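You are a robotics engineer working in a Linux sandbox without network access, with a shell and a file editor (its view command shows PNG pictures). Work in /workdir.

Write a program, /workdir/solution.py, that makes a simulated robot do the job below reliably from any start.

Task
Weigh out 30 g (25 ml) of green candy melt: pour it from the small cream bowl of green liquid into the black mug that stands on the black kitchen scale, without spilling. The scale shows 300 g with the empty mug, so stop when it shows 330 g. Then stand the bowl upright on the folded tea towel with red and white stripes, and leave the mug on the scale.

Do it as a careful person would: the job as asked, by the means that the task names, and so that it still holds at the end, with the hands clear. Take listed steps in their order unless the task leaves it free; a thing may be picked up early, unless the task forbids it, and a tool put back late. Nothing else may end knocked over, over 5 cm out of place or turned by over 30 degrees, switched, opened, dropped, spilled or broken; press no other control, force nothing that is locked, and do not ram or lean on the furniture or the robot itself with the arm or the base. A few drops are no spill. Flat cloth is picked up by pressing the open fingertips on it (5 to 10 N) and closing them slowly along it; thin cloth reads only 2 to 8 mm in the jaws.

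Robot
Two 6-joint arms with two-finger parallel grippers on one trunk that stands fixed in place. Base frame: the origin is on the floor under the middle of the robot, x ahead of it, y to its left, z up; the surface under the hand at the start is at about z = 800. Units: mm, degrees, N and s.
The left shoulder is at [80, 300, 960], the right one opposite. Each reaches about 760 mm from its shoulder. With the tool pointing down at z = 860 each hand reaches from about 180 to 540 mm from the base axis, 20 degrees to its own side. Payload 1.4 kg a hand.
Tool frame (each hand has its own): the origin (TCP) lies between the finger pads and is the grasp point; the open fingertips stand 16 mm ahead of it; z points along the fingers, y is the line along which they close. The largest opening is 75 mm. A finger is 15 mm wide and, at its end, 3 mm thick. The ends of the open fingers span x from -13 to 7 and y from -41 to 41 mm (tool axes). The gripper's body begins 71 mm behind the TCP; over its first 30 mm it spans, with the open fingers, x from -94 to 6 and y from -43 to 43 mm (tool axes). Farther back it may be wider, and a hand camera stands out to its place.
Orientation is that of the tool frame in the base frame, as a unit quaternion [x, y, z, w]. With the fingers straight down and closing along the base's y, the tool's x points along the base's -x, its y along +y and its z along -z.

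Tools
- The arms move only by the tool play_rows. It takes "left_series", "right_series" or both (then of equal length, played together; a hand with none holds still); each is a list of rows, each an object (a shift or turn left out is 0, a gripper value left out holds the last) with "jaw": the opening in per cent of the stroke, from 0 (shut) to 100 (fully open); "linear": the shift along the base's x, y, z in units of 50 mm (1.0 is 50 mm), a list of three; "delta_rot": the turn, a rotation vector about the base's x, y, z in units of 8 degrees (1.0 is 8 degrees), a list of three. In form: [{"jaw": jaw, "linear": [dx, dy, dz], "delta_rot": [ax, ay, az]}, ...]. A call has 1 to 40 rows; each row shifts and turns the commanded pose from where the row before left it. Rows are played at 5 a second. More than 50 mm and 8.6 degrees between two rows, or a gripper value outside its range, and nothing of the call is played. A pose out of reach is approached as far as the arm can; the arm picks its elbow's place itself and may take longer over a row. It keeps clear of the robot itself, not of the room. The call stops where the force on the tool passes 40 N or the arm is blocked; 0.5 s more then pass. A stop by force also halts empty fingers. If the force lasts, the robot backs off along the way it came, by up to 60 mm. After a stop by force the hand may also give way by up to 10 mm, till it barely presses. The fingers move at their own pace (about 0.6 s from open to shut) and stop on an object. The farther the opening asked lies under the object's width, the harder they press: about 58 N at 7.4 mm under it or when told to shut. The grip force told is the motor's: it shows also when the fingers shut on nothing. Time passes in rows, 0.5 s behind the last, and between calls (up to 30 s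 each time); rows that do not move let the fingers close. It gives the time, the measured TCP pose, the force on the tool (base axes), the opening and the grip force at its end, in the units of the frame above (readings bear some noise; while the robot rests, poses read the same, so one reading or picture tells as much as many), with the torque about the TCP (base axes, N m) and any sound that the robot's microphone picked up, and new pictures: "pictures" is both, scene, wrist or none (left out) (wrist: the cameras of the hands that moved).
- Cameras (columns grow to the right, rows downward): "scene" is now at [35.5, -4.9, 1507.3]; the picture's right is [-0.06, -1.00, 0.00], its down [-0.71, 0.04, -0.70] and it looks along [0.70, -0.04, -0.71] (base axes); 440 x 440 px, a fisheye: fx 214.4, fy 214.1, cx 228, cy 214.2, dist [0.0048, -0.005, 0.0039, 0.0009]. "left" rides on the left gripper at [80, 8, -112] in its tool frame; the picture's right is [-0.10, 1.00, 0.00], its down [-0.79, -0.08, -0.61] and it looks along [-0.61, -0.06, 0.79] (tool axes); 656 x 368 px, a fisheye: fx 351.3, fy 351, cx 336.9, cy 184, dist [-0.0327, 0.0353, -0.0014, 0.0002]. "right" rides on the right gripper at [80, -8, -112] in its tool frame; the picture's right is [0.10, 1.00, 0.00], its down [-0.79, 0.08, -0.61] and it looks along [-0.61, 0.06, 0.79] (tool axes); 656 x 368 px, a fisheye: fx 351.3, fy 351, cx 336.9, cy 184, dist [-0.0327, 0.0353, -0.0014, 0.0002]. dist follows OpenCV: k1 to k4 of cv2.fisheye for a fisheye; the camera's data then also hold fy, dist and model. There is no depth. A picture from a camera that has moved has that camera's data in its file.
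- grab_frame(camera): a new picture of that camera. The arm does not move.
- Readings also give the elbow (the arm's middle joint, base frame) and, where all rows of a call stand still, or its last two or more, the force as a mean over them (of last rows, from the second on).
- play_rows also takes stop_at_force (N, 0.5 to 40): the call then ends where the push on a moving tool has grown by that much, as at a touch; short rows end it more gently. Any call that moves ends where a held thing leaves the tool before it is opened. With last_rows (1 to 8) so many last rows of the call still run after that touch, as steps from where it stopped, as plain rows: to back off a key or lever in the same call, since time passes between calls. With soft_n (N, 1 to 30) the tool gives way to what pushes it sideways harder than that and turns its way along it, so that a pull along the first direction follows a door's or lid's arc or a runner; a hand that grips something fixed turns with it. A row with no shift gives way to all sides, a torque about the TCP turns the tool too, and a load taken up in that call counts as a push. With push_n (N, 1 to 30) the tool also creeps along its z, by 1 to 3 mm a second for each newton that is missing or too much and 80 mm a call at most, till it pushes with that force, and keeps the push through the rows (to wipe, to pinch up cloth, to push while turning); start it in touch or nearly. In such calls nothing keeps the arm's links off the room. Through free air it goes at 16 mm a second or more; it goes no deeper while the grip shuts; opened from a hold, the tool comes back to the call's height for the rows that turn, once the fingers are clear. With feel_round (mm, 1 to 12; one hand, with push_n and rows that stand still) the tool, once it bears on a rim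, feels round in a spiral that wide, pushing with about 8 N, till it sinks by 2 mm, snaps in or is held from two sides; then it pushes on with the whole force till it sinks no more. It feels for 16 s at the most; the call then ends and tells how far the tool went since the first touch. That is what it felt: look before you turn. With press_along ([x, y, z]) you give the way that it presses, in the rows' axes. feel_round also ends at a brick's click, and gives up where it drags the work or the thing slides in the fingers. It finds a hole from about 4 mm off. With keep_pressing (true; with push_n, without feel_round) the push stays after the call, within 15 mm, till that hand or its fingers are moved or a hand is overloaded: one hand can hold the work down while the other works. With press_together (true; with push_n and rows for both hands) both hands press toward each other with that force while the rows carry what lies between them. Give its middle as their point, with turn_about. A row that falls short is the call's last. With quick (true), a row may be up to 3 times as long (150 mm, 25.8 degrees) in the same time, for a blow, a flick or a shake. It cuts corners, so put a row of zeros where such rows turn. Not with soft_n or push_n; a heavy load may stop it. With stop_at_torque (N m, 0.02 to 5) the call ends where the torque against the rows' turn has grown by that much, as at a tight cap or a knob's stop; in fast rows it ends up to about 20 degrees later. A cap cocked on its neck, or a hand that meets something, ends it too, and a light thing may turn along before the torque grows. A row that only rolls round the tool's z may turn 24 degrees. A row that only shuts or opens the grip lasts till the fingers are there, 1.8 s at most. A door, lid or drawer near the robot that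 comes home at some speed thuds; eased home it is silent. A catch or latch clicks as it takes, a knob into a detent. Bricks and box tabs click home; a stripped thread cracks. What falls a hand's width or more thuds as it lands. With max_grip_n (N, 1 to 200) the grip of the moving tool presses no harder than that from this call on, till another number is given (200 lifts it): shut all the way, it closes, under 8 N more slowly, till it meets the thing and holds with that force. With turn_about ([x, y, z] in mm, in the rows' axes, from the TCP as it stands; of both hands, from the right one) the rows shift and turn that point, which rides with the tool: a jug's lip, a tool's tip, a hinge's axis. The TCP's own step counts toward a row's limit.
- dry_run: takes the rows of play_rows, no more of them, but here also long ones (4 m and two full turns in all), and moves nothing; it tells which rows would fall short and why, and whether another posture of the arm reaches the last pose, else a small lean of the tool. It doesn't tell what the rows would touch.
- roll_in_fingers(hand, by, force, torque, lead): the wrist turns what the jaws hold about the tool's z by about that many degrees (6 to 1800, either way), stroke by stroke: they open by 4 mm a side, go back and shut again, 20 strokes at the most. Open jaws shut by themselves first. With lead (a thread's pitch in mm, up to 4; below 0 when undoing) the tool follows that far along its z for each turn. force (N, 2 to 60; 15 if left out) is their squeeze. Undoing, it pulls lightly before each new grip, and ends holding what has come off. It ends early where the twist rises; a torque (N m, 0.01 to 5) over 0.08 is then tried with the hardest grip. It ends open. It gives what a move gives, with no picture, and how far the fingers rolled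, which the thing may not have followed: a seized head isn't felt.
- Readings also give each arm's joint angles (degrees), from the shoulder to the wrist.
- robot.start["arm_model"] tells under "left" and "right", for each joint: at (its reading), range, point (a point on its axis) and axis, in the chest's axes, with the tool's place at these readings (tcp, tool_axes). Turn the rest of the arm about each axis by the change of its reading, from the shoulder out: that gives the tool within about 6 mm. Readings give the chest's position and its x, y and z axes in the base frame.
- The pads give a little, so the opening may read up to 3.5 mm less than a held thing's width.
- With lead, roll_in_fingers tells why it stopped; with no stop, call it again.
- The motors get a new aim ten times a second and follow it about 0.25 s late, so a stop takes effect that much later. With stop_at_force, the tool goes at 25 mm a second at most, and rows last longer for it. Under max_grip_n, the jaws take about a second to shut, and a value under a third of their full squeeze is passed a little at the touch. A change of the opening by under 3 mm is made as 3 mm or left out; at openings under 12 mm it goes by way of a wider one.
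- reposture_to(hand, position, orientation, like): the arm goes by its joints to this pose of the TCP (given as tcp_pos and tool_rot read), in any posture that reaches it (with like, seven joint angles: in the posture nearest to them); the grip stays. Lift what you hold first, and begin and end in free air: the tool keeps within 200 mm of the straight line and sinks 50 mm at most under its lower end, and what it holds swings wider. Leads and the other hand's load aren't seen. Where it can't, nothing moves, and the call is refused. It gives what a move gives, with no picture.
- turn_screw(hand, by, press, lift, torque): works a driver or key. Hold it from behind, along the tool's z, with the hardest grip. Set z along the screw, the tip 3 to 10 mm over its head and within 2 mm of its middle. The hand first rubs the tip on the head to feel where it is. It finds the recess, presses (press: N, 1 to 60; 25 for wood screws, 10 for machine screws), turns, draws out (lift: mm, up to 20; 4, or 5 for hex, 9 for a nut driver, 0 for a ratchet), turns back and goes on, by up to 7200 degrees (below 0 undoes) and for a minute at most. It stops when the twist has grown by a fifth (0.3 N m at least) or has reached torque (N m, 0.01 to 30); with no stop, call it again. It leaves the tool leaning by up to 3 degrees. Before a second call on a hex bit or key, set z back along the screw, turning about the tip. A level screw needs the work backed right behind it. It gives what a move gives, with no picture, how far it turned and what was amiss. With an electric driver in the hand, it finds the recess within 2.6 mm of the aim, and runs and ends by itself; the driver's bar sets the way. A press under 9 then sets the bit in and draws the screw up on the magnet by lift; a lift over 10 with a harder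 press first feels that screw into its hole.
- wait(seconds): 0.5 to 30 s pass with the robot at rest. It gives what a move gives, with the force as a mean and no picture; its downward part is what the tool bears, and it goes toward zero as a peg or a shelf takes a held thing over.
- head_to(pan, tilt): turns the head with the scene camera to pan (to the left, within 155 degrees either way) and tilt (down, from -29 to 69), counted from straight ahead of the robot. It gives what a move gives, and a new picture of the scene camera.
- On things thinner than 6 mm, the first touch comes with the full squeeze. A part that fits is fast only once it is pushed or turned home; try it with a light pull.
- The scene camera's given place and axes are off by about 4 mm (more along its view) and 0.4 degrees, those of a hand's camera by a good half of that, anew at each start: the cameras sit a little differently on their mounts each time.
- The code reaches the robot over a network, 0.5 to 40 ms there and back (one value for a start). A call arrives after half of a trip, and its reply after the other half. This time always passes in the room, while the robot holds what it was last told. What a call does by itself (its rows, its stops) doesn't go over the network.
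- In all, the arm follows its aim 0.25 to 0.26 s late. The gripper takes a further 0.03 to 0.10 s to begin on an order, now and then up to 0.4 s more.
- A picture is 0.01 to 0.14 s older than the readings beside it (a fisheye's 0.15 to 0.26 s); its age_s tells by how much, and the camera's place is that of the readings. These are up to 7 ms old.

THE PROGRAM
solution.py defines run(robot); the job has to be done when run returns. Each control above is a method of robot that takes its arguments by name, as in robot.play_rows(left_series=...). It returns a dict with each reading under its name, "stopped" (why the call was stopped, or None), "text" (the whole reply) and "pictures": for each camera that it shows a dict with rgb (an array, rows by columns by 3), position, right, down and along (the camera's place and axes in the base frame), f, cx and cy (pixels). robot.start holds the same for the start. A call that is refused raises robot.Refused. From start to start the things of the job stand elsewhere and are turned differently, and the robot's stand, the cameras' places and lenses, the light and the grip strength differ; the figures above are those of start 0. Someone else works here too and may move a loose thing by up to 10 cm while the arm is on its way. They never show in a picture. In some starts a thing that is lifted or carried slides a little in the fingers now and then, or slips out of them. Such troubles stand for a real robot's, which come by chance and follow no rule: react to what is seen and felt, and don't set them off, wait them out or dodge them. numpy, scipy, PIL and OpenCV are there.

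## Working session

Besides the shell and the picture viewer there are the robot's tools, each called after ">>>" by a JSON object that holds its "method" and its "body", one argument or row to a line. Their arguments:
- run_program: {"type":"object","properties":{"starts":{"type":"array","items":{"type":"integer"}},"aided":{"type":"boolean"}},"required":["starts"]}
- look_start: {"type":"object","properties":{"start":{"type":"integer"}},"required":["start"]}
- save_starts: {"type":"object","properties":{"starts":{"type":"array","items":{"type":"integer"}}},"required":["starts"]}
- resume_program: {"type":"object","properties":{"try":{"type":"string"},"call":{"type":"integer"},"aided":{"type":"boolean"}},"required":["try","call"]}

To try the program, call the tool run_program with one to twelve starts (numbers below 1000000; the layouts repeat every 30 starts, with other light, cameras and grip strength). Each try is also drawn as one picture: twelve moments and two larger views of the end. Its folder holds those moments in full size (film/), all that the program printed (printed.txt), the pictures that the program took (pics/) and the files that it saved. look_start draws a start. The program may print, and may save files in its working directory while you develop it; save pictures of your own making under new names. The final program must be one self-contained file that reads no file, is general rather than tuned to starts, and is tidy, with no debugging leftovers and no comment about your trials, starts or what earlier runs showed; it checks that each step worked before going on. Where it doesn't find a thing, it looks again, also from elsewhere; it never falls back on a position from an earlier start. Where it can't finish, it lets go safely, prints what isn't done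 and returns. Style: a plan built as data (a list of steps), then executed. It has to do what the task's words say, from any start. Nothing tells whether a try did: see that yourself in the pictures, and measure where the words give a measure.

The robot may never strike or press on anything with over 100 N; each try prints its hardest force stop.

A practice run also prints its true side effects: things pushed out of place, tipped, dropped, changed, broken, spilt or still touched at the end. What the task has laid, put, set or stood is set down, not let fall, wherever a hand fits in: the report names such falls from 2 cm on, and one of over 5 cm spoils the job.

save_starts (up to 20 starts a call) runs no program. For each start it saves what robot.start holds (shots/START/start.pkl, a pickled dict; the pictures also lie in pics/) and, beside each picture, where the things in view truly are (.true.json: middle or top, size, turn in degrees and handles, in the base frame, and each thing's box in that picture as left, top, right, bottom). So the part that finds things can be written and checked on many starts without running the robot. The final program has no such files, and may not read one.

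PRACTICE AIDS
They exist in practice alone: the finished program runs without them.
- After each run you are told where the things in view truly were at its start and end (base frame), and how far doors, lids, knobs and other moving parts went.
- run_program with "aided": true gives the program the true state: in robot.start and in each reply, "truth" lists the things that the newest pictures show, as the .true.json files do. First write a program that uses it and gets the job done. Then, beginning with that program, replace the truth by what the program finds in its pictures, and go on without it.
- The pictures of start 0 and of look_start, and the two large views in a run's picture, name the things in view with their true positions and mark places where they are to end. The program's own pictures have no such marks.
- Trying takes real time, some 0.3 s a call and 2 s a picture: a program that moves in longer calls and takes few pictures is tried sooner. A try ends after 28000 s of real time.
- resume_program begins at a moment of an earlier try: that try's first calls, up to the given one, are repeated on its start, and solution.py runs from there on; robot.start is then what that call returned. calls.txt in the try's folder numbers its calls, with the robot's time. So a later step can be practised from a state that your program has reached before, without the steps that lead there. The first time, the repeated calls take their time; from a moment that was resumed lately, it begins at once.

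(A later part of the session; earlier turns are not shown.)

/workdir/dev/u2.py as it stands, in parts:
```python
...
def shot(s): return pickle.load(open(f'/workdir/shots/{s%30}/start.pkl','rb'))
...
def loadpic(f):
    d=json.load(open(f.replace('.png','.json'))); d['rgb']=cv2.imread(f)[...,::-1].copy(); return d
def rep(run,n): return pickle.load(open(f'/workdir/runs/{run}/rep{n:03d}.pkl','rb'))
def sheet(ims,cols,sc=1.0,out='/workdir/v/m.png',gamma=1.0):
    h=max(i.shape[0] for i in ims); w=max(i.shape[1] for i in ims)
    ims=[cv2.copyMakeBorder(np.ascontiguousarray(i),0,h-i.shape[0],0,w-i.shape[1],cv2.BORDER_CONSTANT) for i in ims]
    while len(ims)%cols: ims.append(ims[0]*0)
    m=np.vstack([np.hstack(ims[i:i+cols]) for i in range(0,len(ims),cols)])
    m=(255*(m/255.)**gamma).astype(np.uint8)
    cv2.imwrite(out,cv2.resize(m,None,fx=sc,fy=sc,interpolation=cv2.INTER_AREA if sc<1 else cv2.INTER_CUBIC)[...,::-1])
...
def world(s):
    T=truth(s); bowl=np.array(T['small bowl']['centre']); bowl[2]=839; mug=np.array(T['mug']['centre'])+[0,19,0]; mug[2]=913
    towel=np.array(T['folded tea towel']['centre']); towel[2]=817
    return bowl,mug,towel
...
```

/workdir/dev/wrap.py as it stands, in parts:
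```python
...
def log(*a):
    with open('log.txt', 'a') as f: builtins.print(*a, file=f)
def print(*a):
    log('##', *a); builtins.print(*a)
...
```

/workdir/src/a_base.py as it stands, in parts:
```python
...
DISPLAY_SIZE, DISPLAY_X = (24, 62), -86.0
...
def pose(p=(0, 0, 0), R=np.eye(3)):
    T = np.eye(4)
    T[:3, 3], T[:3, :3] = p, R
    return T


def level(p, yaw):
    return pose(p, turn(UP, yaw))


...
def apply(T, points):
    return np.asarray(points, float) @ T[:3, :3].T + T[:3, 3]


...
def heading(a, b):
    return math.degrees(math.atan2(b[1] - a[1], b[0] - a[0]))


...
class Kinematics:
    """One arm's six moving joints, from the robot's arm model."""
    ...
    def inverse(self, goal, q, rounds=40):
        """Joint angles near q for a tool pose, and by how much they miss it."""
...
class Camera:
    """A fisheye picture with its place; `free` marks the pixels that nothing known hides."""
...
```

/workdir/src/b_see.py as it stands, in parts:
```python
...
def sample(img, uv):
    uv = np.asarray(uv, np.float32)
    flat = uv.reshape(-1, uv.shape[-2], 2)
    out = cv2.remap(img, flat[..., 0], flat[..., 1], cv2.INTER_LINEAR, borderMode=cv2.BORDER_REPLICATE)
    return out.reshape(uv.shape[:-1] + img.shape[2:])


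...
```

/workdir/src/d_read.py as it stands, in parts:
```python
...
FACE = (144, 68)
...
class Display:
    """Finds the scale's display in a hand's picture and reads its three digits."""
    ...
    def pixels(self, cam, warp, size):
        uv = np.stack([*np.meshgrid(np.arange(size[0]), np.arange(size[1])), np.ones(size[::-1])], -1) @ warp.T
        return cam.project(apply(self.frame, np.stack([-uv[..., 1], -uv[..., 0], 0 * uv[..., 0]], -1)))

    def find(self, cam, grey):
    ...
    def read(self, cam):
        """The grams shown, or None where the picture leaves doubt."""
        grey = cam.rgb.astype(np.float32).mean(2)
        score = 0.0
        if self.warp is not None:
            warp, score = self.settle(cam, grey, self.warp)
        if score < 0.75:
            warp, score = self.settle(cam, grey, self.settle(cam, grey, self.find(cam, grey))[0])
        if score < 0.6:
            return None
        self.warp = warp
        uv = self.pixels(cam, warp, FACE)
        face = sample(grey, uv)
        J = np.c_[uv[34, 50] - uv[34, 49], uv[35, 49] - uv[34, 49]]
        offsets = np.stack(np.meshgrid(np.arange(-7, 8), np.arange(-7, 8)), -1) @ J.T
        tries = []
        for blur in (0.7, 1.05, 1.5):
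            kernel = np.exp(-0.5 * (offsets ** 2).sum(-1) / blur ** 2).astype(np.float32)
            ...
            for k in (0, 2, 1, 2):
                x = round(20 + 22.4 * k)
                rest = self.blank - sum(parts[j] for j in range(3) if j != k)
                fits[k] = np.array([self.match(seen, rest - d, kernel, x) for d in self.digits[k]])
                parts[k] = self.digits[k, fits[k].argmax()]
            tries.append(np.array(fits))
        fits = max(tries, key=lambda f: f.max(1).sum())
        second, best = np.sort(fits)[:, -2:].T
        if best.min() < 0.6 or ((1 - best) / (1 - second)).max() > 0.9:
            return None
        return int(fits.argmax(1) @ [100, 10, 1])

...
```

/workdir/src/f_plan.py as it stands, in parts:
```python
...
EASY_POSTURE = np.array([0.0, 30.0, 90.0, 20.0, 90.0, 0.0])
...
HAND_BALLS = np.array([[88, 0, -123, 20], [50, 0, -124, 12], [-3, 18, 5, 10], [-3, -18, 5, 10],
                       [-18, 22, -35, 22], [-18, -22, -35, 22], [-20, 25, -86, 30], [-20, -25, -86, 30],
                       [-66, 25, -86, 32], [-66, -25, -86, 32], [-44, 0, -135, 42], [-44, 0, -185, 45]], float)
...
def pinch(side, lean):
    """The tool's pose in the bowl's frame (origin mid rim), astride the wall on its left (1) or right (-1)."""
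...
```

```bash
cd /workdir; cat runs/013_start12/log.txt | cut -c1-230 | head -60; head -30 runs/013_start12/printed.txt | cut -c1-300; sed -n 30,45p runs/013_start12/calls.txt | cut -c1-200
```

```text
left 1 62 [[[755.0, 48.0, 820.0], 176.0, 0]]
look 11 bowl [-6.1 -2.1  2.5] tilt [1. 0.] score 0.77 off [-90.8  57.6  66.6] [-7.3 13.9  5.8]
lean 62
hover 12 err [-0.5  0.1 -3.5] lag [ 0.2  0.6  0.3 -1.1  0.3  0.3] q4 44 F [-9.4, 4.3, 0.9] 33.3 
hover 14 bowl [ 1.5 -1.2  0. ] tilt [ 4.9 -1.8] score 0.80 off [-21.    7.9  22.7] [ 1.8 -3.4 -1.9]
lean 62
down 15 err [-10.    3.4  -1.5] lag [-0.2  0.2  0.9 -0.2 -0.1 -0.3] q4 22 F [-5.3, 1.9, 0.6] 33.3 
trim 17 bowl [2.3 2.6 0.2] tilt [ 2.4 -0.1] score 0.80 off [-10.8   1.6   2.3] [-0.9  1.5  1.4]
nudge 18 err [-0.9  0.2 -1.3] lag [-0.1 -0.8  2.9 -1.8  0.1  0.2] q4 18 F [3.8, -0.9, -0.2] 33.3 
trim 20 bowl [2.3 2.6 0.7] tilt [2.3 0.1] score 0.79 off [-1.1  0.1 -2.4] [ 0.7 -0.2 -0.2]
trim 23 bowl [2.4 2.9 0.8] tilt [ 2.4 -0.1] score 0.80 off [-0.3 -0.2 -1.6] [ 0.8 -0.7 -0.5]
shut 24 err [ 2.5 -1.6  0.1] lag [-0.1  0.5 -0.6  1.5  0.6  0.1] q4 21 F [4.1, -3.1, 0.5] 6.0 
before [  7.2 -37.2   2.7] [-48.7 -17.1 -25. ]
held 26 score 0.70 in tool [  7.  -34.7   5. ] [-48.  -19.3 -24.5] world [761.5  52.7 820.8] [ 1.7 -1.7] [[[761.0, 50.0, 820.0], -179.0, 2]]
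rise [ 1.2  0.9 35.6] [-0.6 -2.4  0.3]
lift 29 score 0.53 in tool [ 10.4 -34.7   1.8] [-52.1 -14.6 -18.9] world [756.7  50.5 855.3] [6.5 4.1] [[[764.0, 51.0, 854.0], -177.0, 5]]
[(np.float64(48.73834933194643), 9, array([ 30.7, -12.9, 137.6,  21.3,  84.8,  -2. ]), 36.06412063823835, 140, 230, 35)]
over 32 err [ 4.4  0.6 -4.5] lag [ 0.2 -1.   0.7 -0.  -0.5 -0.4] q4 94 F [3.9, -3.1, -0.2] 0.0 
over 33 err [1.2 0.3 0.1] lag [ 0.3 -0.2  0.4 -0.3  0.5 -0.3] q4 96 F [2.6, -1.1, 1.3] 0.0 
over 37 score 0.28 in tool [  3.5 -34.6  -7.5] [-45.5  -5.1 -34.4] world [479.7 -76.8 964.6] [-3.  11.8] [[[739.0, 78.0, 826.0], -163.0, 44]]
18 t 61.3-61.9 tilt 17.5 [[[739.0, 78.0, 826.0], -163.0, 44]] [0, 0]
26 t 65.0-79.1 tilt 25.8 [[[739.0, 78.0, 826.0], -163.0, 44]] [0, 0, 0, 0, 0, 0, 0, 0, 0, 0, 0, 0, 0, 0, 0, 0, 0, 0, 0, 0, 0, 0, 0, 0, 0, 0, 0, 0, 0, 0]
12 t 81.7-85.5 tilt 12.4 [[[739.0, 78.0, 826.0], -163.0, 44]] [0, 0, 0, 0, 0, 0, 0, 0, 0, 0, 0, 0, 0, 0]
30 t 89.4-92.1 tilt 29.5 [[[739.0, 78.0, 826.0], -163.0, 44]] [0, 0, 0, 0, 0, 0, 0, 0, 0, 0]
12 t 94.8-98.6 tilt 12.4 [[[739.0, 78.0, 826.0], -163.0, 44]] [0, 0, 0, 0, 0, 0, 0, 0, 0, 0, 0, 0, 0, 0]
29 t 102.4-111.9 tilt 28.6 [[[739.0, 78.0, 826.0], -163.0, 44]] [0, 0, 0, 0, 0, 0, 0, 0, 0, 0, 0, 0, 0, 0, 0, 0, 0, 0, 0, 0]
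24 t 113.8-117.6 tilt 24.5 [[[739.0, 78.0, 826.0], -163.0, 44]] [0, 0, 0, 0, 0, 0, 0, 0, 0, 0, 0, 0, 0, 0]
37 t 120.5-121.9 tilt 36.8 [[[739.0, 78.0, 826.0], -163.0, 44]] [0, 0, 0, 0, 0]
15 t 124.8-128.7 tilt 15.7 [[[739.0, 78.0, 826.0], -163.0, 44]] [0, 0, 0, 0, 0, 0, 0, 0, 0, 0, 0, 0, 0, 0]
poured 69 score 0.32 in tool [  4.2 -34.7  -8.3] [-43.8  -8.3 -36. ] world [478.6 -76.  967.2] [-13.3   1.6] [[[739.0, 78.0, 826.0], -163.0, 44]]
[[[453.0, -118.0, 865.0], -90.0, 0]]
set 40 75 err [ 1.7 -0.3  3.4] lag [-0.3  0.6  0.3 -0.6 -0.9 -0.3] q4 144 F [0.0, -0.9, 2.4] 0.0 
[[[739.0, 78.0, 826.0], -163.0, 44]]
set 15 77 err [ 1.1 -0.3  3.6] lag [-0.3  0.8  0.2 -0.6 -0.7 -0.2] q4 147 F [-0.3, -0.3, 1.8] 0.0 
[[[739.0, 78.0, 826.0], -163.0, 44]]
set 8 79 err [ 1.4 -0.2  1.9] lag [-0.2  0.4  0.2 -0.4 -0.8 -0.3] q4 147 F [-0.7, -0.2, 1.8] 0.0 
[[[739.0, 78.0, 826.0], -163.0, 44]]
set 1 81 err [ 1.7 -0.2  2.8] lag [-0.3  0.6  0.2 -0.4 -0.9 -0.3] q4 147 F [0.2, 0.1, 2.2] 0.0 
[[[739.0, 78.0, 826.0], -163.0, 44]]
set -6 83 err [1.4 0.1 2.5] lag [-0.2  0.6  0.2 -0.6 -0.7 -0.2] q4 148 F [-0.2, 0.3, 2.4] 0.0 
[[[739.0, 78.0, 826.0], -163.0, 44]]
set -13 85 err [ 1.4 -0.1  2.4] lag [-0.3  0.6  0.  -0.3 -0.9 -0.3] q4 148 F [1.2, -0.2, 2.9] 0.0 
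[[[739.0, 78.0, 826.0], -163.0, 44]]
[[[739.0, 78.0, 826.0], -163.0, 44]]
30 43.9 s play_rows
31 48.2 s play_rows
32 53.8 s play_rows
33 55.1 s play_rows
34 56.1 s wait
35 56.1 s grab_frame
36 57.1 s wait
37 57.1 s grab_frame
38 58.1 s play_rows
39 59.0 s play_rows
40 61.3 s play_rows
41 61.3 s grab_frame
42 61.6 s grab_frame
43 62.9 s wait
44 62.9 s grab_frame
45 65.0 s play_rows
```

```bash
cd /workdir; grep -n "carry\|set_jaws" runs/014_start2/log.txt | cut -c1-150 | awk 'NR<30 || NR%6==0'; grep -n "carry\|set_jaws" runs/015_start26/log.txt | cut -c1-150 | awk 'NR<25 || NR%8==0'
```

```text
19:28 set_jaws right p [ 637.6 -113.9  842.9] lag [2.2 0.3 9.1] q4 65 w 3.8 F [3.3, 1.0, 0.3]
21:32 t53.1 carry tilt 0.0/3.3 err [ -4.   -1.4 -14.6] sag [ 2.3  0.8 16. ] w 2.8 q4 55
22:33 t60.6 carry tilt 0.0/1.8 err [-1.6 -1.8 -1.2] sag [0. 0. 8.] w 2.8 q4 107
23:34 t62.3 carry tilt 6.0/5.9 err [-2.7 -0.9  4.9] sag [1.7 0.6 5.1] w 2.8 q4 113
24:35 t63.9 carry tilt 6.0/6.2 err [-1.1 -0.6  1.5] sag [1.7 0.6 5.1] w 2.8 q4 118
27:38 t68.9 carry tilt 6.0/6.8 err [-3.  -1.  -0.2] sag [1.7 0.6 5.1] w 2.8 q4 124
31:45 t80.8 carry tilt 8.0/8.4 err [-2.6 -0.4 -0.2] sag [3.6 1.1 5.1] w 2.8 q4 126 -> 300
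32:47 t81.7 carry tilt 9.5/10.0 err [-2.2 -0.5 -1.8] sag [3.6 1.1 5.1] w 2.8 q4 126 -> 300
33:49 t82.5 carry tilt 11.0/11.5 err [-2.3 -0.6 -3.7] sag [4.7 1.4 7.2] w 2.8 q4 126 -> 300
34:51 t83.4 carry tilt 12.5/13.0 err [-2.4  0.6 -2.6] sag [5.8 1.1 8.6] w 2.8 q4 126 -> 300
35:53 t84.2 carry tilt 14.0/14.4 err [-0.4  0.2 -0.5] sag [5.8 1.1 8.6] w 2.8 q4 125 -> 300
36:55 t85.0 carry tilt 15.5/16.0 err [-0.6  0.1 -1.7] sag [5.8 1.1 8.6] w 2.8 q4 125 -> 300
37:57 t85.9 carry tilt 17.0/17.2 err [-0.8 -0.1 -2.5] sag [5.8 1.1 8.6] w 2.8 q4 125 -> 300
38:59 t86.7 carry tilt 18.5/18.9 err [-1.   0.7 -2.9] sag [5.8 1.1 8.6] w 2.8 q4 125 -> 300
39:61 t87.6 carry tilt 20.0/20.2 err [-1.1  0.1 -2.2] sag [5.8 1.1 8.6] w 2.8 q4 125 -> 300
40:63 t88.4 carry tilt 21.5/21.5 err [-1.2 -0.  -1.9] sag [5.8 1.1 8.6] w 2.8 q4 124 -> 300
41:65 t89.3 carry tilt 23.0/23.3 err [-1.2 -0.1 -2.3] sag [5.8 1.1 8.6] w 2.8 q4 124 -> 300
42:67 t90.1 carry tilt 24.5/24.9 err [-0.5  0.  -1.4] sag [5.8 1.1 8.6] w 2.8 q4 124 -> 301
43:69 t90.9 carry tilt 25.2/25.4 err [-0.8  0.2 -0.9] sag [5.8 1.1 8.6] w 2.8 q4 124 -> 303
44:71 t91.8 carry tilt 25.9/25.9 err [-1.   0.4 -0.1] sag [5.8 1.1 8.6] w 2.8 q4 124 -> 305
45:73 t92.6 carry tilt 25.9/25.9 err [-0.9  0.4 -0. ] sag [5.8 1.1 8.6] w 2.8 q4 124 -> 307
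46:75 t93.5 carry tilt 25.9/25.9 err [-0.9  0.4  0.1] sag [5.8 1.1 8.6] w 2.8 q4 124 -> 308
47:77 t94.3 carry tilt 25.9/25.9 err [-0.9  0.5  0.1] sag [5.8 1.1 8.6] w 2.8 q4 124 -> 310
48:79 t95.1 carry tilt 25.9/25.9 err [-0.8  0.5  0.2] sag [5.8 1.1 8.6] w 2.8 q4 124 -> 310
49:81 t96.0 carry tilt 26.6/26.6 err [-0.9  0.3  0.5] sag [5.8 1.1 8.6] w 2.8 q4 124 -> 311
50:83 t96.8 carry tilt 27.3/27.3 err [-0.8  0.2  0.7] sag [5.8 1.1 8.6] w 2.8 q4 124 -> 312
51:85 t97.7 carry tilt 28.0/27.9 err [-0.9  0.4  0.8] sag [5.8 1.1 8.6] w 2.8 q4 124 -> 313
52:87 t98.5 carry tilt 28.7/28.8 err [-0.9 -0.   0.7] sag [5.8 1.1 8.6] w 2.8 q4 124 -> 315
53:89 t99.3 carry tilt 29.4/29.7 err [-0.9  0.3  1. ] sag [5.8 1.1 8.6] w 2.8 q4 124 -> 316
54:91 t100.2 carry tilt 30.1/30.2 err [-0.7  0.4  1.2] sag [5.8 1.1 8.6] w 2.8 q4 124 -> 318
60:103 t105.2 carry tilt 31.5/31.5 err [-0.6  0.3  2.4] sag [5.8 1.1 8.6] w 2.8 q4 123 -> 324
66:115 t110.3 carry tilt 32.2/32.0 err [-0.6  0.3  3. ] sag [5.8 1.1 8.6] w 2.8 q4 123 -> 329
74:131 t121.2 carry tilt 31.6/31.3 err [-0.4 -0.2  0.3] sag [5.5 1.2 6.6] w 2.8 q4 123 -> 326
82:147 t133.1 carry tilt 15.7/16.5 err [-0.   0.7  1.6] sag [5.5 1.2 6.6] w 2.0 q4 123
91:165 t144.6 carry tilt 33.2/33.1 err [-0.3  1.2  1.3] sag [5.5 1.2 6.6] w 2.0 q4 122 -> 334
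112:194 set_jaws right p [316.7  28.8 865.9] lag [-0.7  0.8 -3.5] q4 125 w 34.0 F [-1.0, 0.1, 1.3]
17:25 set_jaws right p [588.4   6.2 850.8] lag [-0.5 -1.7 -6.5] q4 65 w 3.9 F [-3.2, -1.4, 1.0]
19:29 t50.0 carry tilt 0.0/2.9 err [ -4.   -1.1 -12.4] sag [ 2.3  0.6 14.9] w 3.6 q4 50
20:30 t51.8 carry tilt 0.0/3.2 err [-2.2 -0.8 -2. ] sag [ 2.3  0.6 14.9] w 3.6 q4 68
21:32 t61.9 carry tilt 0.0/1.8 err [-4.1  1.3  1. ] sag [ 2.6 -0.8  7.1] w 2.5 q4 91
25:43 t94.3 carry tilt 0.0/1.5 err [-3.1 -3.6  1.2] sag [2.  2.2 7.1] w 2.0 q4 94
26:44 t96.0 carry tilt 6.0/6.0 err [-2.  -0.3 -0.1] sag [2.  2.2 7.1] w 2.0 q4 101
27:45 t97.3 carry tilt 6.0/6.0 err [-1.5  0.8  1. ] sag [2.  2.2 7.1] w 2.0 q4 104
30:48 t102.5 carry tilt 6.0/6.6 err [-3.4 -1.1 -1.2] sag [3.9 2.8 7.7] w 2.0 q4 106
34:54 t115.0 carry tilt 14.0/13.9 err [-2.4 -0.1 -0.7] sag [3.9 2.8 7.7] w 2.0 q4 106
37:59 t118.9 carry tilt 20.0/20.0 err [-1.4 -0.4 -1.3] sag [3.9 2.8 7.7] w 2.0 q4 105
40:64 t122.4 carry tilt 24.0/23.8 err [-1.4  0.9 -1.8] sag [3.9 2.8 7.7] w 2.0 q4 104
43:69 t125.6 carry tilt 27.0/26.7 err [-1.2  0.9  0.3] sag [3.9 2.8 7.7] w 2.0 q4 104
46:74 t128.9 carry tilt 30.0/29.7 err [-0.8  1.5  1.7] sag [3.9 2.8 7.7] w 2.0 q4 104
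49:79 t133.0 carry tilt 8.0/9.0 err [0.4 0.5 3.6] sag [3.4 2.4 5.1] w 2.0 q4 105
60:100 t171.7 carry tilt 0.0/1.3 err [ 0.5 -0.3 -0.6] sag [3.4 2.4 5.1] w 2.0 q4 99
61:101 t178.1 carry tilt 0.0/1.2 err [-3.5  0.9  2.6] sag [ 2.  -0.5  6.2] w 2.0 q4 91
65:112 t210.7 carry tilt 0.0/1.1 err [-1.5 -2.6  3. ] sag [1.1 1.6 6. ] w 2.0 q4 91
66:113 t212.4 carry tilt 6.0/5.7 err [ 0.4 -0.1  0.1] sag [1.1 1.6 6. ] w 2.0 q4 98
67:114 t213.8 carry tilt 6.0/5.8 err [-0.1 -0.1  0.1] sag [1.1 1.6 6. ] w 2.0 q4 102
70:117 t219.0 carry tilt 6.0/6.3 err [-1.4 -0.8  0.1] sag [1.1 1.6 6. ] w 2.0 q4 105
83:142 t263.9 carry tilt 26.0/25.6 err [-3.1  0.  -3.4] sag [2.6 1.6 8.2] w 2.0 q4 105
86:147 t267.9 carry tilt 32.0/31.6 err [-2.1  0.1  2.1] sag [2.6 1.6 8.2] w 2.0 q4 104
89:152 t271.7 carry tilt 38.0/37.4 err [-1.2  1.   2.2] sag [2.6 1.6 8.2] w 2.0 q4 103
92:157 t275.6 carry tilt 44.0/43.4 err [-1.1  0.6  2.3] sag [2.6 1.6 8.2] w 2.0 q4 102
124:213 t340.5 carry tilt 0.0/1.4 err [ 1.1 -0.4  0.1] sag [1.9 0.8 6.6] w 2.0 q4 99
```

```bash
cd /workdir; for r in 016_start42 016_start102; do grep -v carry runs/$r/log.txt | cut -c1-200 | sed -n 4,32p; done; cat > dev/t17.py <<'E'
exec(open('/workdir/dev/u2.py').read())
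st=shot(12); kin=Kinematics(st,'left')
print(kin.points, kin.axes, kin.tool, kin.low, kin.high)
for rim in ([755,48,839],[765,48,839]):
  for lean in (54,58,62,66,70):
    out=[]
    for swing in (10,20,30):
        yaw=heading(kin.shoulder,rim)+swing
        T=level(rim,yaw)@pinch(1,lean)
        q,m=kin.inverse(T,EASY_POSTURE,80)
        out.append('%d: q4 %.0f miss %.1f cam z %.0f'%(swing,q[2],m,apply(T,HAND_BALLS[0,:3])[2]))
    print(rim,lean,out,q)
for s in range(30):
    b,m,t=world(s); print(s,b[:2],np.hypot(b[0]-80,300-abs(b[1])).round(), end=' | ')
E
python3 dev/t17.py
```

```text
5 survey bowl [756.  50. 839.] mug [454. -98. 913.] towel [383.2 122.7 817. ] scale [438. -98. 818.] [[924.0, 169.0, 989.0, 38.0], [756.0, -137.0, 949.0, 38.0]]
grasp left 62 10
6 swing left p [621.9 135.6 998.7] lag [ 2.  -2.2 -4. ] q4 51 w 74.9 F [-8.2, 4.2, -2.7]
9 bowl 32 fit 0.66 at [748.6  44.3 841.1] d [-7.4 -5.7  2.1] tilt [1.3 0.1] [748.2  44.2 821.6] [([755.0, 48.0, 820.0], 176.0, 0)]
10 nudge left p [733.2  84.6 871.3] lag [ 0.2 -1.1 -8.5] q4 42 w 33.8 F [-1.4, 0.7, 2.1]
12 bowl 14 fit 0.65 at [752.2  47.3 841.4] d [3.6 3.  0.4] tilt [0.4 0.3] [752.1  47.1 821.9] [([755.0, 48.0, 820.0], 176.0, 0)]
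13 nudge left p [746.9  84.6 843. ] lag [ 0.6  2.4 -8.7] q4 33 w 33.8 F [-4.9, 1.5, 1.5]
15 bowl 10 fit 0.78 at [756.2  50.8 839.9] d [ 4.   3.5 -1.6] tilt [ 1.4 -0.3] [755.8  50.9 820.4] [([755.0, 48.0, 820.0], 176.0, 0)]
16 trim left p [743.7  87.3 838.1] lag [ 0.4  3.4 -8.5] q4 32 w 33.8 F [-2.6, 1.1, 1.9]
18 bowl 10 fit 0.80 at [756.4  50.1 839.6] d [ 0.2 -0.7 -0.2] tilt [ 2. -0.] [755.8  50.1 820.1] [([755.0, 48.0, 820.0], 176.0, 0)]
19 nudge left p [749.8  87.6 838.2] lag [-0.4  3.2 -9.3] q4 20 w 33.8 F [0.7, -0.1, 1.1]
21 bowl 10 fit 0.78 at [756.7  50.4 839.8] d [0.2 0.3 0.2] tilt [ 1.9 -0.2] [756.   50.5 820.3] [([755.0, 48.0, 820.0], 176.0, 0)]
22 set_jaws left p [750.6  87.9 833.4] lag [-1.2  2.9 -4.5] q4 22 w 8.4 F [3.5, -2.5, -0.3]
25 bowl 12 fit 0.57 at [758.2  54.4 886.4] d [-2.2  3.9  4. ] tilt [-0.6  0.3] [758.4  54.3 866.9] [([757.0, 52.0, 865.0], 174.0, 2)]
grip force 23.8
32 bowl 12 fit 0.58 at [ 472.7  -68.2 1015.2] d [1.7 3.9 3.4] tilt [ 1.9 -0. ] [472.1 -68.2 995.8] [([471.0, -69.0, 994.0], 129.0, 1)]
39 bowl 12 fit 0.60 at [ 473.4  -68.9 1013.7] d [1.8 3.8 3.6] tilt [ 1.9 -0.1] [472.8 -68.9 994.2] [([472.0, -70.0, 992.0], 129.0, 1)]
46 bowl 12 fit 0.59 at [ 474.2  -69.  1014.7] d [1.7 3.9 3.4] tilt [1.8 0.1] [473.6 -69.  995.2] [([473.0, -70.0, 993.0], 129.0, 1)]
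53 bowl 12 fit 0.58 at [ 474.1  -68.3 1012.4] d [1.8 3.7 3.4] tilt [ 1.8 -0.3] [473.5 -68.2 992.9] [([473.0, -69.0, 992.0], 130.0, 1)]
60 bowl 12 fit 0.59 at [ 474.5  -68.8 1012.3] d [2.1 3.2 3.5] tilt [1.9 0.2] [473.9 -68.9 992.8] [([473.0, -69.0, 991.0], 130.0, 1)]
5 survey bowl [758.  56. 839.] mug [456. -94. 913.] towel [382.8 127.8 817. ] scale [438. -94. 818.] [[925.0, 178.0, 990.0, 38.0], [761.0, -132.0, 950.0, 38.0]]
grasp left 62 11
6 swing left p [624.1 140.2 998.9] lag [ 1.1 -2.  -4.2] q4 50 w 75.0 F [-12.9, 5.6, -4.1]
9 bowl 32 fit 0.66 at [750.5  44.6 841. ] d [ -7.5 -11.4   2. ] tilt [0.9 0.2] [750.2  44.5 821.5] [([755.0, 48.0, 820.0], 176.0, 0)]
10 nudge left p [735.   86.2 868.7] lag [-0.8 -2.3 -7.3] q4 42 w 34.2 F [-10.3, 5.0, 1.0]
12 bowl 14 fit 0.75 at [755.3  46.8 839.6] d [ 4.8  2.3 -1.4] tilt [1.6 0.6] [754.7  46.6 820.1] [([755.0, 48.0, 820.0], 176.0, 0)]
13 nudge left p [749.6  84.3 841. ] lag [-0.5  1.9 -9. ] q4 21 w 34.2 F [-5.6, 1.2, 1.8]
15 bowl 10 fit 0.76 at [756.7  50.6 840. ] d [1.4 3.8 0.4] tilt [1.5 0.2] [756.1  50.6 820.5] [([755.0, 48.0, 820.0], 176.0, 0)]
16 trim left p [746.2  89.1 830.1] lag [ 0.7  1.4 -1.2] q4 21 w 34.2 F [-7.8, 3.1, 1.7]
18 bowl 10 fit 0.79 at [756.5  50.1 840.3] d [-0.1 -0.5  0.3] tilt [1.1 0.7] [756.2  49.9 820.8] [([755.0, 48.0, 820.0], 176.0, 0)]
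19 nudge left p [751.9  87.1 838.2] lag [1.4 0.8 4.5] q4 18 w 34.2 F [1.7, -1.0, -1.1]
21 bowl 10 fit 0.78 at [757.1  50.6 840.8] d [0.5 0.4 0.5] tilt [2.2 0.2] [756.3  50.5 821.4] [([755.0, 48.0, 820.0], 176.0, 0)]
22 set_jaws left p [754.5  88.4 848.8] lag [-1.2 -0.5 -6.1] q4 17 w 0.0 F [0.2, -0.6, -0.8]
23 set_jaws left p [754.3  87.9 849.3] lag [-1.  -0.  -6.6] q4 17 w 33.9 F [1.0, -1.3, 0.3]
[[  60.   300.   919.1]
 [  80.   300.   960. ]
 [ 198.6  300.3 1195.9]
 [ 440.8  300.9 1125.5]
 [ 480.5  301.  1051.6]
 [ 441.   300.8 1016.2]] [[ 0.  0. -1.]
 [-0.  1.  0.]
 [-0.  1.  0.]
 [-0.  1.  0.]
 [ 1.  0.  0.]
 [-0.  0.  1.]] [[ -1.    0.    0.  397.2]
 [  0.    1.   -0.  300.7]
 [ -0.   -0.   -1.  885.1]
 [  0.    0.    0.    1. ]] [-148.  -88.    2.  -88.    2. -118.] [173. 118. 175.  88. 178. 118.]
[755, 48, 839] 54 ['10: q4 12 miss 27.8 cam z 839', '20: q4 13 miss 18.3 cam z 839', '30: q4 22 miss 13.8 cam z 839'] [ 18.9  80.8  22.   22.6 104.2  30. ]
[755, 48, 839] 58 ['10: q4 2 miss 14.8 cam z 828', '20: q4 16 miss 47.7 cam z 828', '30: q4 21 miss 2.8 cam z 828'] [ 19.4  82.4  21.1  18.3 106.6  29.4]
[755, 48, 839] 62 ['10: q4 16 miss 15.6 cam z 818', '20: q4 27 miss 0.0 cam z 818', '30: q4 30 miss 0.0 cam z 818'] [ 20.   79.6  29.5   9.3 109.1  28.6]
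[755, 48, 839] 66 ['10: q4 27 miss 0.0 cam z 807', '20: q4 36 miss 0.0 cam z 807', '30: q4 37 miss 0.0 cam z 807'] [ 20.5  77.3  37.3   0.2 111.4  27.5]
[755, 48, 839] 70 ['10: q4 35 miss 0.0 cam z 796', '20: q4 41 miss 0.0 cam z 796', '30: q4 41 miss 0.0 cam z 796'] [ 20.9  77.1  41.1  -7.2 113.6  26.2]
[765, 48, 839] 54 ['10: q4 11 miss 36.5 cam z 839', '20: q4 12 miss 27.5 cam z 839', '30: q4 22 miss 22.7 cam z 839'] [ 18.6  80.9  22.   22.3 104.2  30. ]
[765, 48, 839] 58 ['10: q4 13 miss 25.5 cam z 828', '20: q4 22 miss 16.8 cam z 828', '30: q4 22 miss 14.1 cam z 828'] [ 19.2  82.1  22.   17.8 106.6  29.4]
[765, 48, 839] 62 ['10: q4 22 miss 15.8 cam z 818', '20: q4 19 miss 32.9 cam z 818', '30: q4 16 miss 16.9 cam z 818'] [ 19.7  86.2  16.2  16.  109.   28.6]
[765, 48, 839] 66 ['10: q4 18 miss 36.4 cam z 807', '20: q4 20 miss 0.0 cam z 807', '30: q4 22 miss 0.0 cam z 807'] [ 20.2  84.6  22.4   7.8 111.4  27.5]
[765, 48, 839] 70 ['10: q4 14 miss 0.7 cam z 796', '20: q4 30 miss 0.0 cam z 796', '30: q4 30 miss 0.0 cam z 796'] [ 20.6  82.5  30.1  -1.6 113.6  26.2]
0 [723.   9.] 706.0 | 1 [710.  47.] 679.0 | 2 [650. -77.] 612.0 | 3 [691.  -7.] 678.0 | 4 [762. 140.] 701.0 | 5 [ 646. -113.] 596.0 | 6 [708. -76.] 667.0 | 7 [765. 131.] 706.0 | 8 [619. -37.] 600.0 | 9 [653. -96.] 608.0 | 10 [674. -85.] 632.0 | 11 [690.  28.] 668.0 | 12 [755.  48.] 721.0 | 13 [691.   8.] 677.0 | 14 [685.  58.] 652.0 | 15 [ 587. -118.] 539.0 | 16 [711. 107.] 660.0 | 17 [614. -52.] 589.0 | 18 [ 681. -119.] 628.0 | 19 [ 652. -100.] 606.0 | 20 [741. -69.] 700.0 | 21 [652. -64.] 619.0 | 22 [612. -50.] 588.0 | 23 [736. 156.] 672.0 | 24 [707.  62.] 671.0 | 25 [710. -46.] 679.0 | 26 [595.  45.] 575.0 | 27 [673.  61.] 639.0 | 28 [709. -42.] 680.0 | 29 [667.  72.] 630.0 | 
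```

```bash
cd /workdir; cat dev/v1.py dev/v3.py; for r in 014_start1 014_start2 015_start2 015_start26; do echo $r; grep -- '->' runs/$r/log.txt | awk '{printf "%s:%s ", $1, $NF}'; echo; ls runs/$r/pics | wc -l; done; ls runs/014_start1/pics | head -30 | tr '\n' ' '
```

```text
exec(open('/workdir/dev/u2.py').read())
run=sys.argv[1]; ims=[]
for n in map(int,sys.argv[2:]):
    r=rep(run,n); h=[k for k in r['pictures']][0]; im=r['pictures'][h]['rgb'].copy(); cv2.putText(im,str(n),(5,20),0,0.7,(255,255,255),2); ims.append(im)
sheet(ims,2)
exec(open('/workdir/dev/u2.py').read())
ims=[]
for a in sys.argv[1:]:
    run,name=a.split(':'); d=loadfit(run,name); o=globals()[d['outline']]
    ims.append(draw_fit(d['cam'],d['M'],o,half=(115,85) ,z=2,text='%s %.2f'%(a,d['s'])))
    ims.append(draw_fit(d['cam'],d['M'],lambda e:[],half=(115,85) ,z=2))
sheet(ims,2,1.0,gamma=0.8)
014_start1
39:None 41:None 43:None 45:None 47:None 49:None 51:None 53:None 68:300 70:300 72:300 74:300 76:None 78:None 80:300 82:None 84:None 86:None 103:300 105:300 107:300 109:300 111:300 113:300 115:301 117:302 119:303 121:305 123:306 125:308 127:309 129:310 131:312 133:313 135:315 137:316 139:317 141:319 143:320 145:321 147:322 149:322 151:323 153:324 155:325 157:325 159:326 161:327 163:327 165:328 167:328 169:329 171:329 173:329 175:330 179:329 181:326 183:326 185:326 187:331 191:327 193:327 195:327 197:327 199:327 201:327 203:327 205:327 207:327 209:327 211:327 213:327 215:332 219:334 221:329 223:329 225:329 227:335 231:331 233:331 236:332 238:332 
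204
014_start2
41:300 43:300 45:300 47:300 49:300 51:300 53:300 55:300 57:300 59:300 61:300 63:300 65:300 67:301 69:303 71:305 73:307 75:308 77:310 79:310 81:311 83:312 85:313 87:315 89:316 91:318 93:320 95:321 97:322 99:322 101:323 103:324 105:325 107:326 109:327 111:327 113:328 115:329 117:329 119:330 123:326 125:326 127:326 129:326 131:326 133:326 135:326 137:331 141:328 143:328 145:331 149:333 151:329 153:329 155:329 157:329 159:329 161:329 163:329 165:334 169:331 171:331 174:331 176:331 
162
015_start2
34:300 36:300 93:319 95:319 
126
015_start26
51:300 53:300 121:None 123:None 125:None 127:None 129:None 131:None 133:None 135:None 139:327 141:327 
164
000_left.json 000_left.png 000_right.json 000_right.png 000_scene.json 000_scene.png 007_scene.json 007_scene.png 012_left.json 012_left.png 016_left.json 016_left.png 019_left.json 019_left.png 023_left.json 023_left.png 026_left.json 026_left.png 030_left.json 030_left.png 036_left.json 036_left.png 044_left.json 044_left.png 050_right.json 050_right.png 052_right.json 052_right.png 054_right.json 054_right.png 
```

```bash
cd /workdir; cat > dev/v4.py <<'E'
exec(open('/workdir/dev/u2.py').read())
ims=[]
for a in sys.argv[1:]:
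    run,n=a.split(':'); r=rep(run,int(n)); h=[k for k in r['pictures']][0]; im=r['pictures'][h]['rgb']
    c=im[184-70:184+70,337-100:337+100]; c=cv2.resize(c,None,fx=2.5,fy=2.5,interpolation=cv2.INTER_CUBIC); cv2.putText(c,a,(5,20),0,0.6,(255,255,255),1); ims.append(c)
sheet(ims,3)
E
ls runs/014_start1/rep* runs/015_start26/rep* | sed 's/.*start//' | tr '\n' ' '; python3 dev/v4.py 014_start1:39 014_start1:68 014_start1:103 015_start26:51 015_start26:121 015_start26:139
```

```text
1/rep005.pkl 1/rep009.pkl 1/rep012.pkl 1/rep015.pkl 1/rep018.pkl 1/rep021.pkl 1/rep024.pkl 1/rep029.pkl 1/rep035.pkl 1/rep039.pkl 1/rep041.pkl 1/rep043.pkl 1/rep045.pkl 1/rep047.pkl 1/rep049.pkl 1/rep051.pkl 1/rep053.pkl 1/rep058.pkl 1/rep064.pkl 1/rep068.pkl 1/rep070.pkl 1/rep093.pkl 1/rep099.pkl 1/rep103.pkl 1/rep105.pkl 1/rep179.pkl 1/rep181.pkl 1/rep183.pkl 1/rep191.pkl 1/rep193.pkl 1/rep219.pkl 1/rep221.pkl 1/rep223.pkl 1/rep231.pkl 1/rep233.pkl 1/rep236.pkl 1/rep238.pkl 1/rep240.pkl 1/rep242.pkl 1/rep245.pkl 1/rep264.pkl 26/rep005.pkl 26/rep009.pkl 26/rep012.pkl 26/rep015.pkl 26/rep018.pkl 26/rep021.pkl 26/rep024.pkl 26/rep028.pkl 26/rep037.pkl 26/rep038.pkl 26/rep039.pkl 26/rep047.pkl 26/rep051.pkl 26/rep053.pkl 26/rep056.pkl 26/rep058.pkl 26/rep061.pkl 26/rep063.pkl 26/rep066.pkl 26/rep068.pkl 26/rep071.pkl 26/rep073.pkl 26/rep076.pkl 26/rep078.pkl 26/rep081.pkl 26/rep083.pkl 26/rep085.pkl 26/rep087.pkl 26/rep089.pkl 26/rep091.pkl 26/rep093.pkl 26/rep095.pkl 26/rep098.pkl 26/rep106.pkl 26/rep107.pkl 26/rep108.pkl 26/rep116.pkl 26/rep121.pkl 26/rep123.pkl 26/rep125.pkl 26/rep127.pkl 26/rep129.pkl 26/rep131.pkl 26/rep133.pkl 26/rep135.pkl 26/rep139.pkl 26/rep141.pkl 26/rep144.pkl 26/rep146.pkl 26/rep149.pkl 26/rep151.pkl 26/rep154.pkl 26/rep156.pkl 26/rep159.pkl 26/rep161.pkl 26/rep164.pkl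 26/rep166.pkl 26/rep169.pkl 26/rep171.pkl 26/rep174.pkl 26/rep176.pkl 26/rep179.pkl 26/rep181.pkl 26/rep184.pkl 26/rep186.pkl 26/rep189.pkl 26/rep191.pkl 26/rep194.pkl 26/rep196.pkl 26/rep198.pkl 26/rep200.pkl 26/rep202.pkl 26/rep204.pkl 26/rep206.pkl 26/rep208.pkl 26/rep211.pkl 26/rep219.pkl 26/rep220.pkl 26/rep221.pkl 
```

View /workdir/v/m.png

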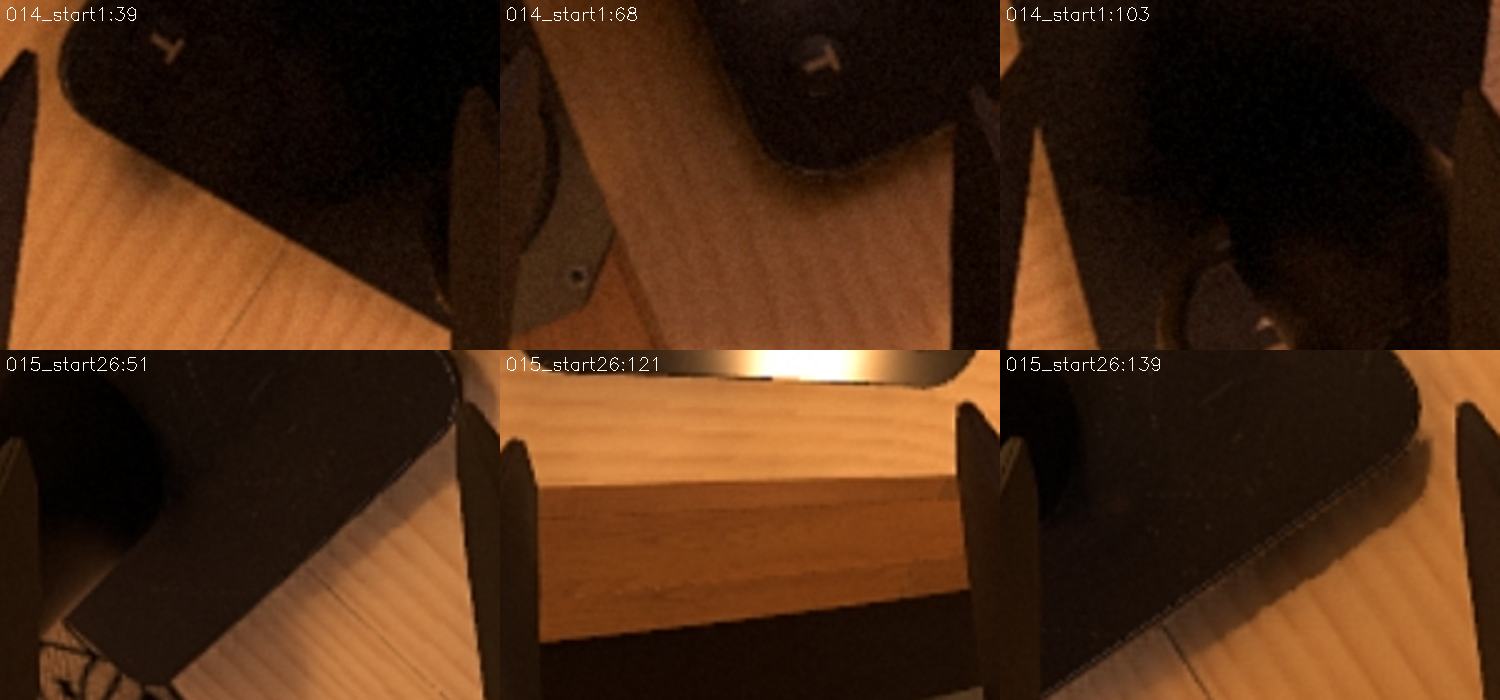

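```bash
cd /workdir; sed -i 's/im\[184-70:184+70,337-100:337+100\]/im[15:155,337-100:337+100]/' dev/v4.py; python3 dev/v4.py 014_start1:39 014_start1:68 014_start1:103 015_start26:51 015_start26:121 015_start26:139
```

```text
(no output)
```

View /workdir/v/m.png

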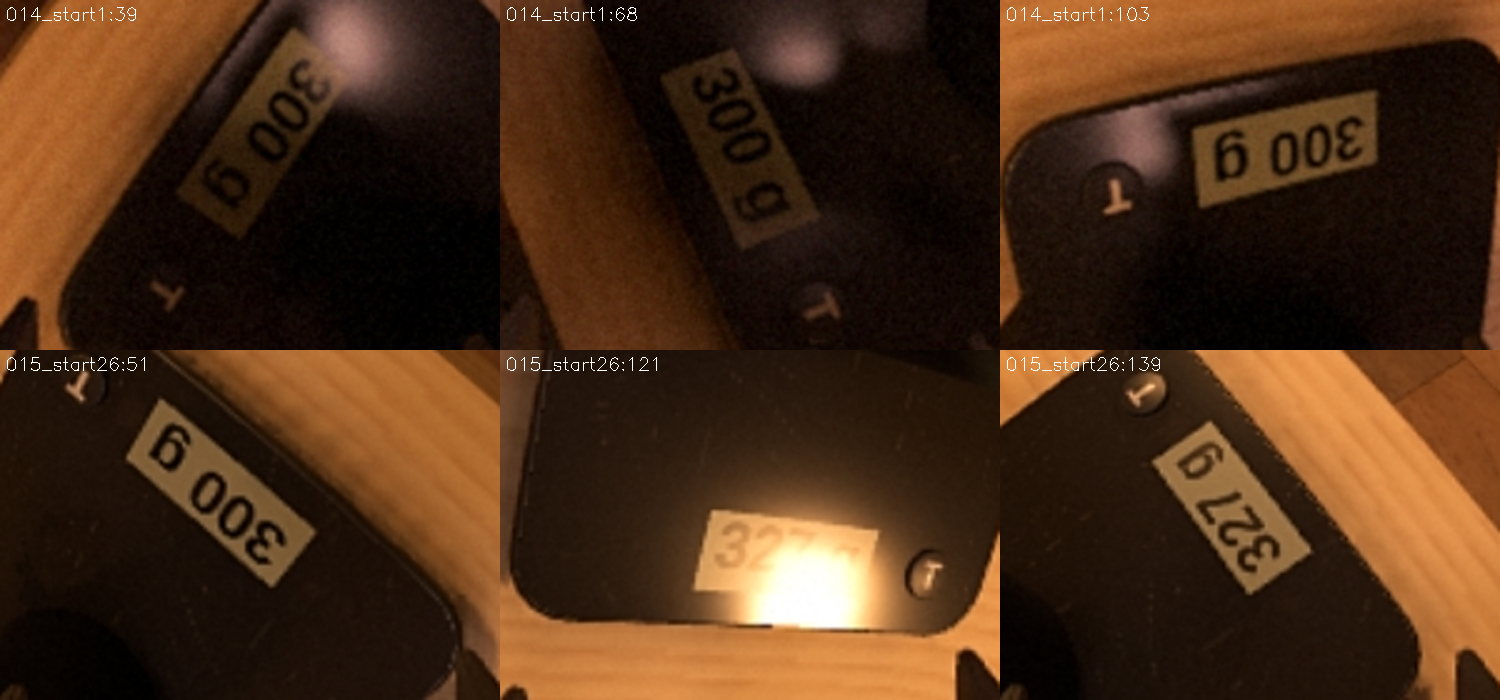

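```bash
cd /workdir; cat > dev/t18.py <<'E'
exec(open('/workdir/dev/u2.py').read())
import time,re
def pics(run):
    L=open(f'runs/{run}/log.txt').read(); m=re.search(r'scale \[\s*([-\d.]+)\s+([-\d.]+)\s+([-\d.]+)',L); scale=level(np.array(m.groups(),float),0)
    hold=re.search(r'grasp (\w+)',L).group(1); h='left' if hold=='right' else 'right'
    return scale@pose([DISPLAY_X,0,0]),[f for f in sorted(glob.glob(f'runs/{run}/pics/*_{h}.png')) if '/000_' not in f]
if __name__=='__main__':
  for run in sys.argv[1:]:
    face,fs=pics(run); D=Display(face); out=[]; last=None; t0=time.time()
    for f in fs:
        cam=Camera(loadpic(f))
        if last is not None and np.linalg.norm(cam.p-last)>20: D=Display(face); out.append('|')
        last=cam.p; g=D.read(cam); out.append('%s:%s'%(f.split('/')[-1][:3],g)+(getattr(D,'dbg','') if g is None else ''))
    print(run,'%.2f s/pic'%((time.time()-t0)/max(1,len(fs))),' '.join(out))
E
cp src/d_read.py dev/d_read_old.py
python3 - <<'E'
s=open('/workdir/src/d_read.py').read()
s=s.replace("        if score < 0.6:\n","        self.dbg='(s%.2f)'%score\n        if score < 0.6:\n").replace("        if best.min() < 0.6 or","        self.dbg+=str(fits.argmax(1))+str((best*100).round())+str((second*100).round())\n        if best.min() < 0.6 or")
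open('/workdir/src/d_read.py','w').write(s)
E
python3 dev/t18.py 014_start1 015_start26 015_start2
```

```text
014_start1 0.08 s/pic 050:None(s0.49) 052:None(s0.00) 054:None(s0.49) 057:None(s0.49) 059:None(s0.50) 061:None(s0.49) 063:None(s0.00) 066:None(s0.51) | 086:300 088:300 091:300 093:300 095:None(s0.85)[3 0 0][56. 81. 96.][43. 67. 78.] 098:None(s0.85)[3 0 0][59. 78. 94.][47. 66. 78.] 100:300 102:None(s0.85)[3 0 0][53. 56. 91.][47. 48. 73.] 104:None(s0.84)[3 0 0][50. 54. 90.][43. 47. 75.] 106:None(s0.84)[3 0 0][49. 53. 90.][44. 48. 72.] | 126:300 128:300 131:300 134:300 136:300 138:300 140:301 142:302 144:303 146:305 148:306 150:308 152:309 154:310 156:312 158:313 161:315 163:316 165:317 167:319 169:320 171:321 173:322 175:322 177:323 179:324 181:325 183:325 185:326 188:327 190:327 192:328 194:328 196:329 198:329 200:329 202:330 205:329 207:326 210:326 213:326 215:331 218:327 220:327 223:327 226:327 228:327 230:327 232:327 234:327 236:327 238:327 240:327 242:327 244:332 247:334 249:329 252:329 255:329 257:335 260:331 262:331 265:332 267:332
015_start26 0.09 s/pic 048:300 049:300 050:300 | 066:300 068:300 072:300 074:300 077:303 079:306 083:312 085:315 088:321 090:323 094:327 096:329 099:332 101:332 104:328 106:327 108:327 110:327 112:327 114:327 118:327 | 128:327 129:327 130:327 | 146:None(s0.50) 148:None(s0.51) 150:None(s0.52) 152:None(s0.52) 154:None(s0.49) 156:None(s0.51) 159:None(s0.50) 161:None(s0.53) | 166:327 168:327 171:327 173:327 176:333 178:334 182:341 184:343 187:349 189:351 192:355 194:356 197:360 199:361 203:363 205:364 208:365 210:366 213:361 215:362 218:362 220:362 224:362 226:362 228:362 230:362 232:362 234:362 236:362 238:362 242:362 | 251:362 252:362 253:362
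015_start2 0.09 s/pic 045:300 047:300 051:300 053:300 057:300 059:300 062:300 064:300 068:310 070:312 073:322 076:323 079:319 081:319 084:319 086:319 088:319 090:319 092:319 095:319 099:319 | 115:319 117:319 120:319 122:319 126:326 128:327 131:333 133:335 137:343 139:345 142:352 144:354 147:357 149:359 153:362 155:363 158:364 160:365 163:360 165:360 169:361 171:361 174:361 176:361 178:361 180:361 183:361 185:361 187:361 189:361 193:361
```

```bash
cd /workdir; cat > dev/t19.py <<'E'
__name__='x'; exec(open('/workdir/dev/t18.py').read())
ims=[]
for a in sys.argv[1:]:
    run,n=a.split(':'); face,fs=pics(run); f=[f for f in fs if f'/{n}_' in f][0]; cam=Camera(loadpic(f)); D=Display(face); g=D.read(cam)
    grey=cam.rgb.astype(np.float32).mean(2)
    w=D.warp if D.warp is not None else D.find(cam,grey)
    im=sample(cam.rgb,D.pixels(cam,w,FACE)).astype(float); im=(im*255/im.max()).astype(np.uint8)
    im=cv2.resize(im,None,fx=3,fy=3); cv2.putText(im,f'{a} {g}',(3,14),0,0.5,(255,255,255),1); ims.append(im)
sheet(ims,3)
E
python3 dev/t19.py 014_start1:050 014_start1:086 014_start1:095 014_start1:104 014_start1:126 015_start26:146
```

```text
(no output)
```

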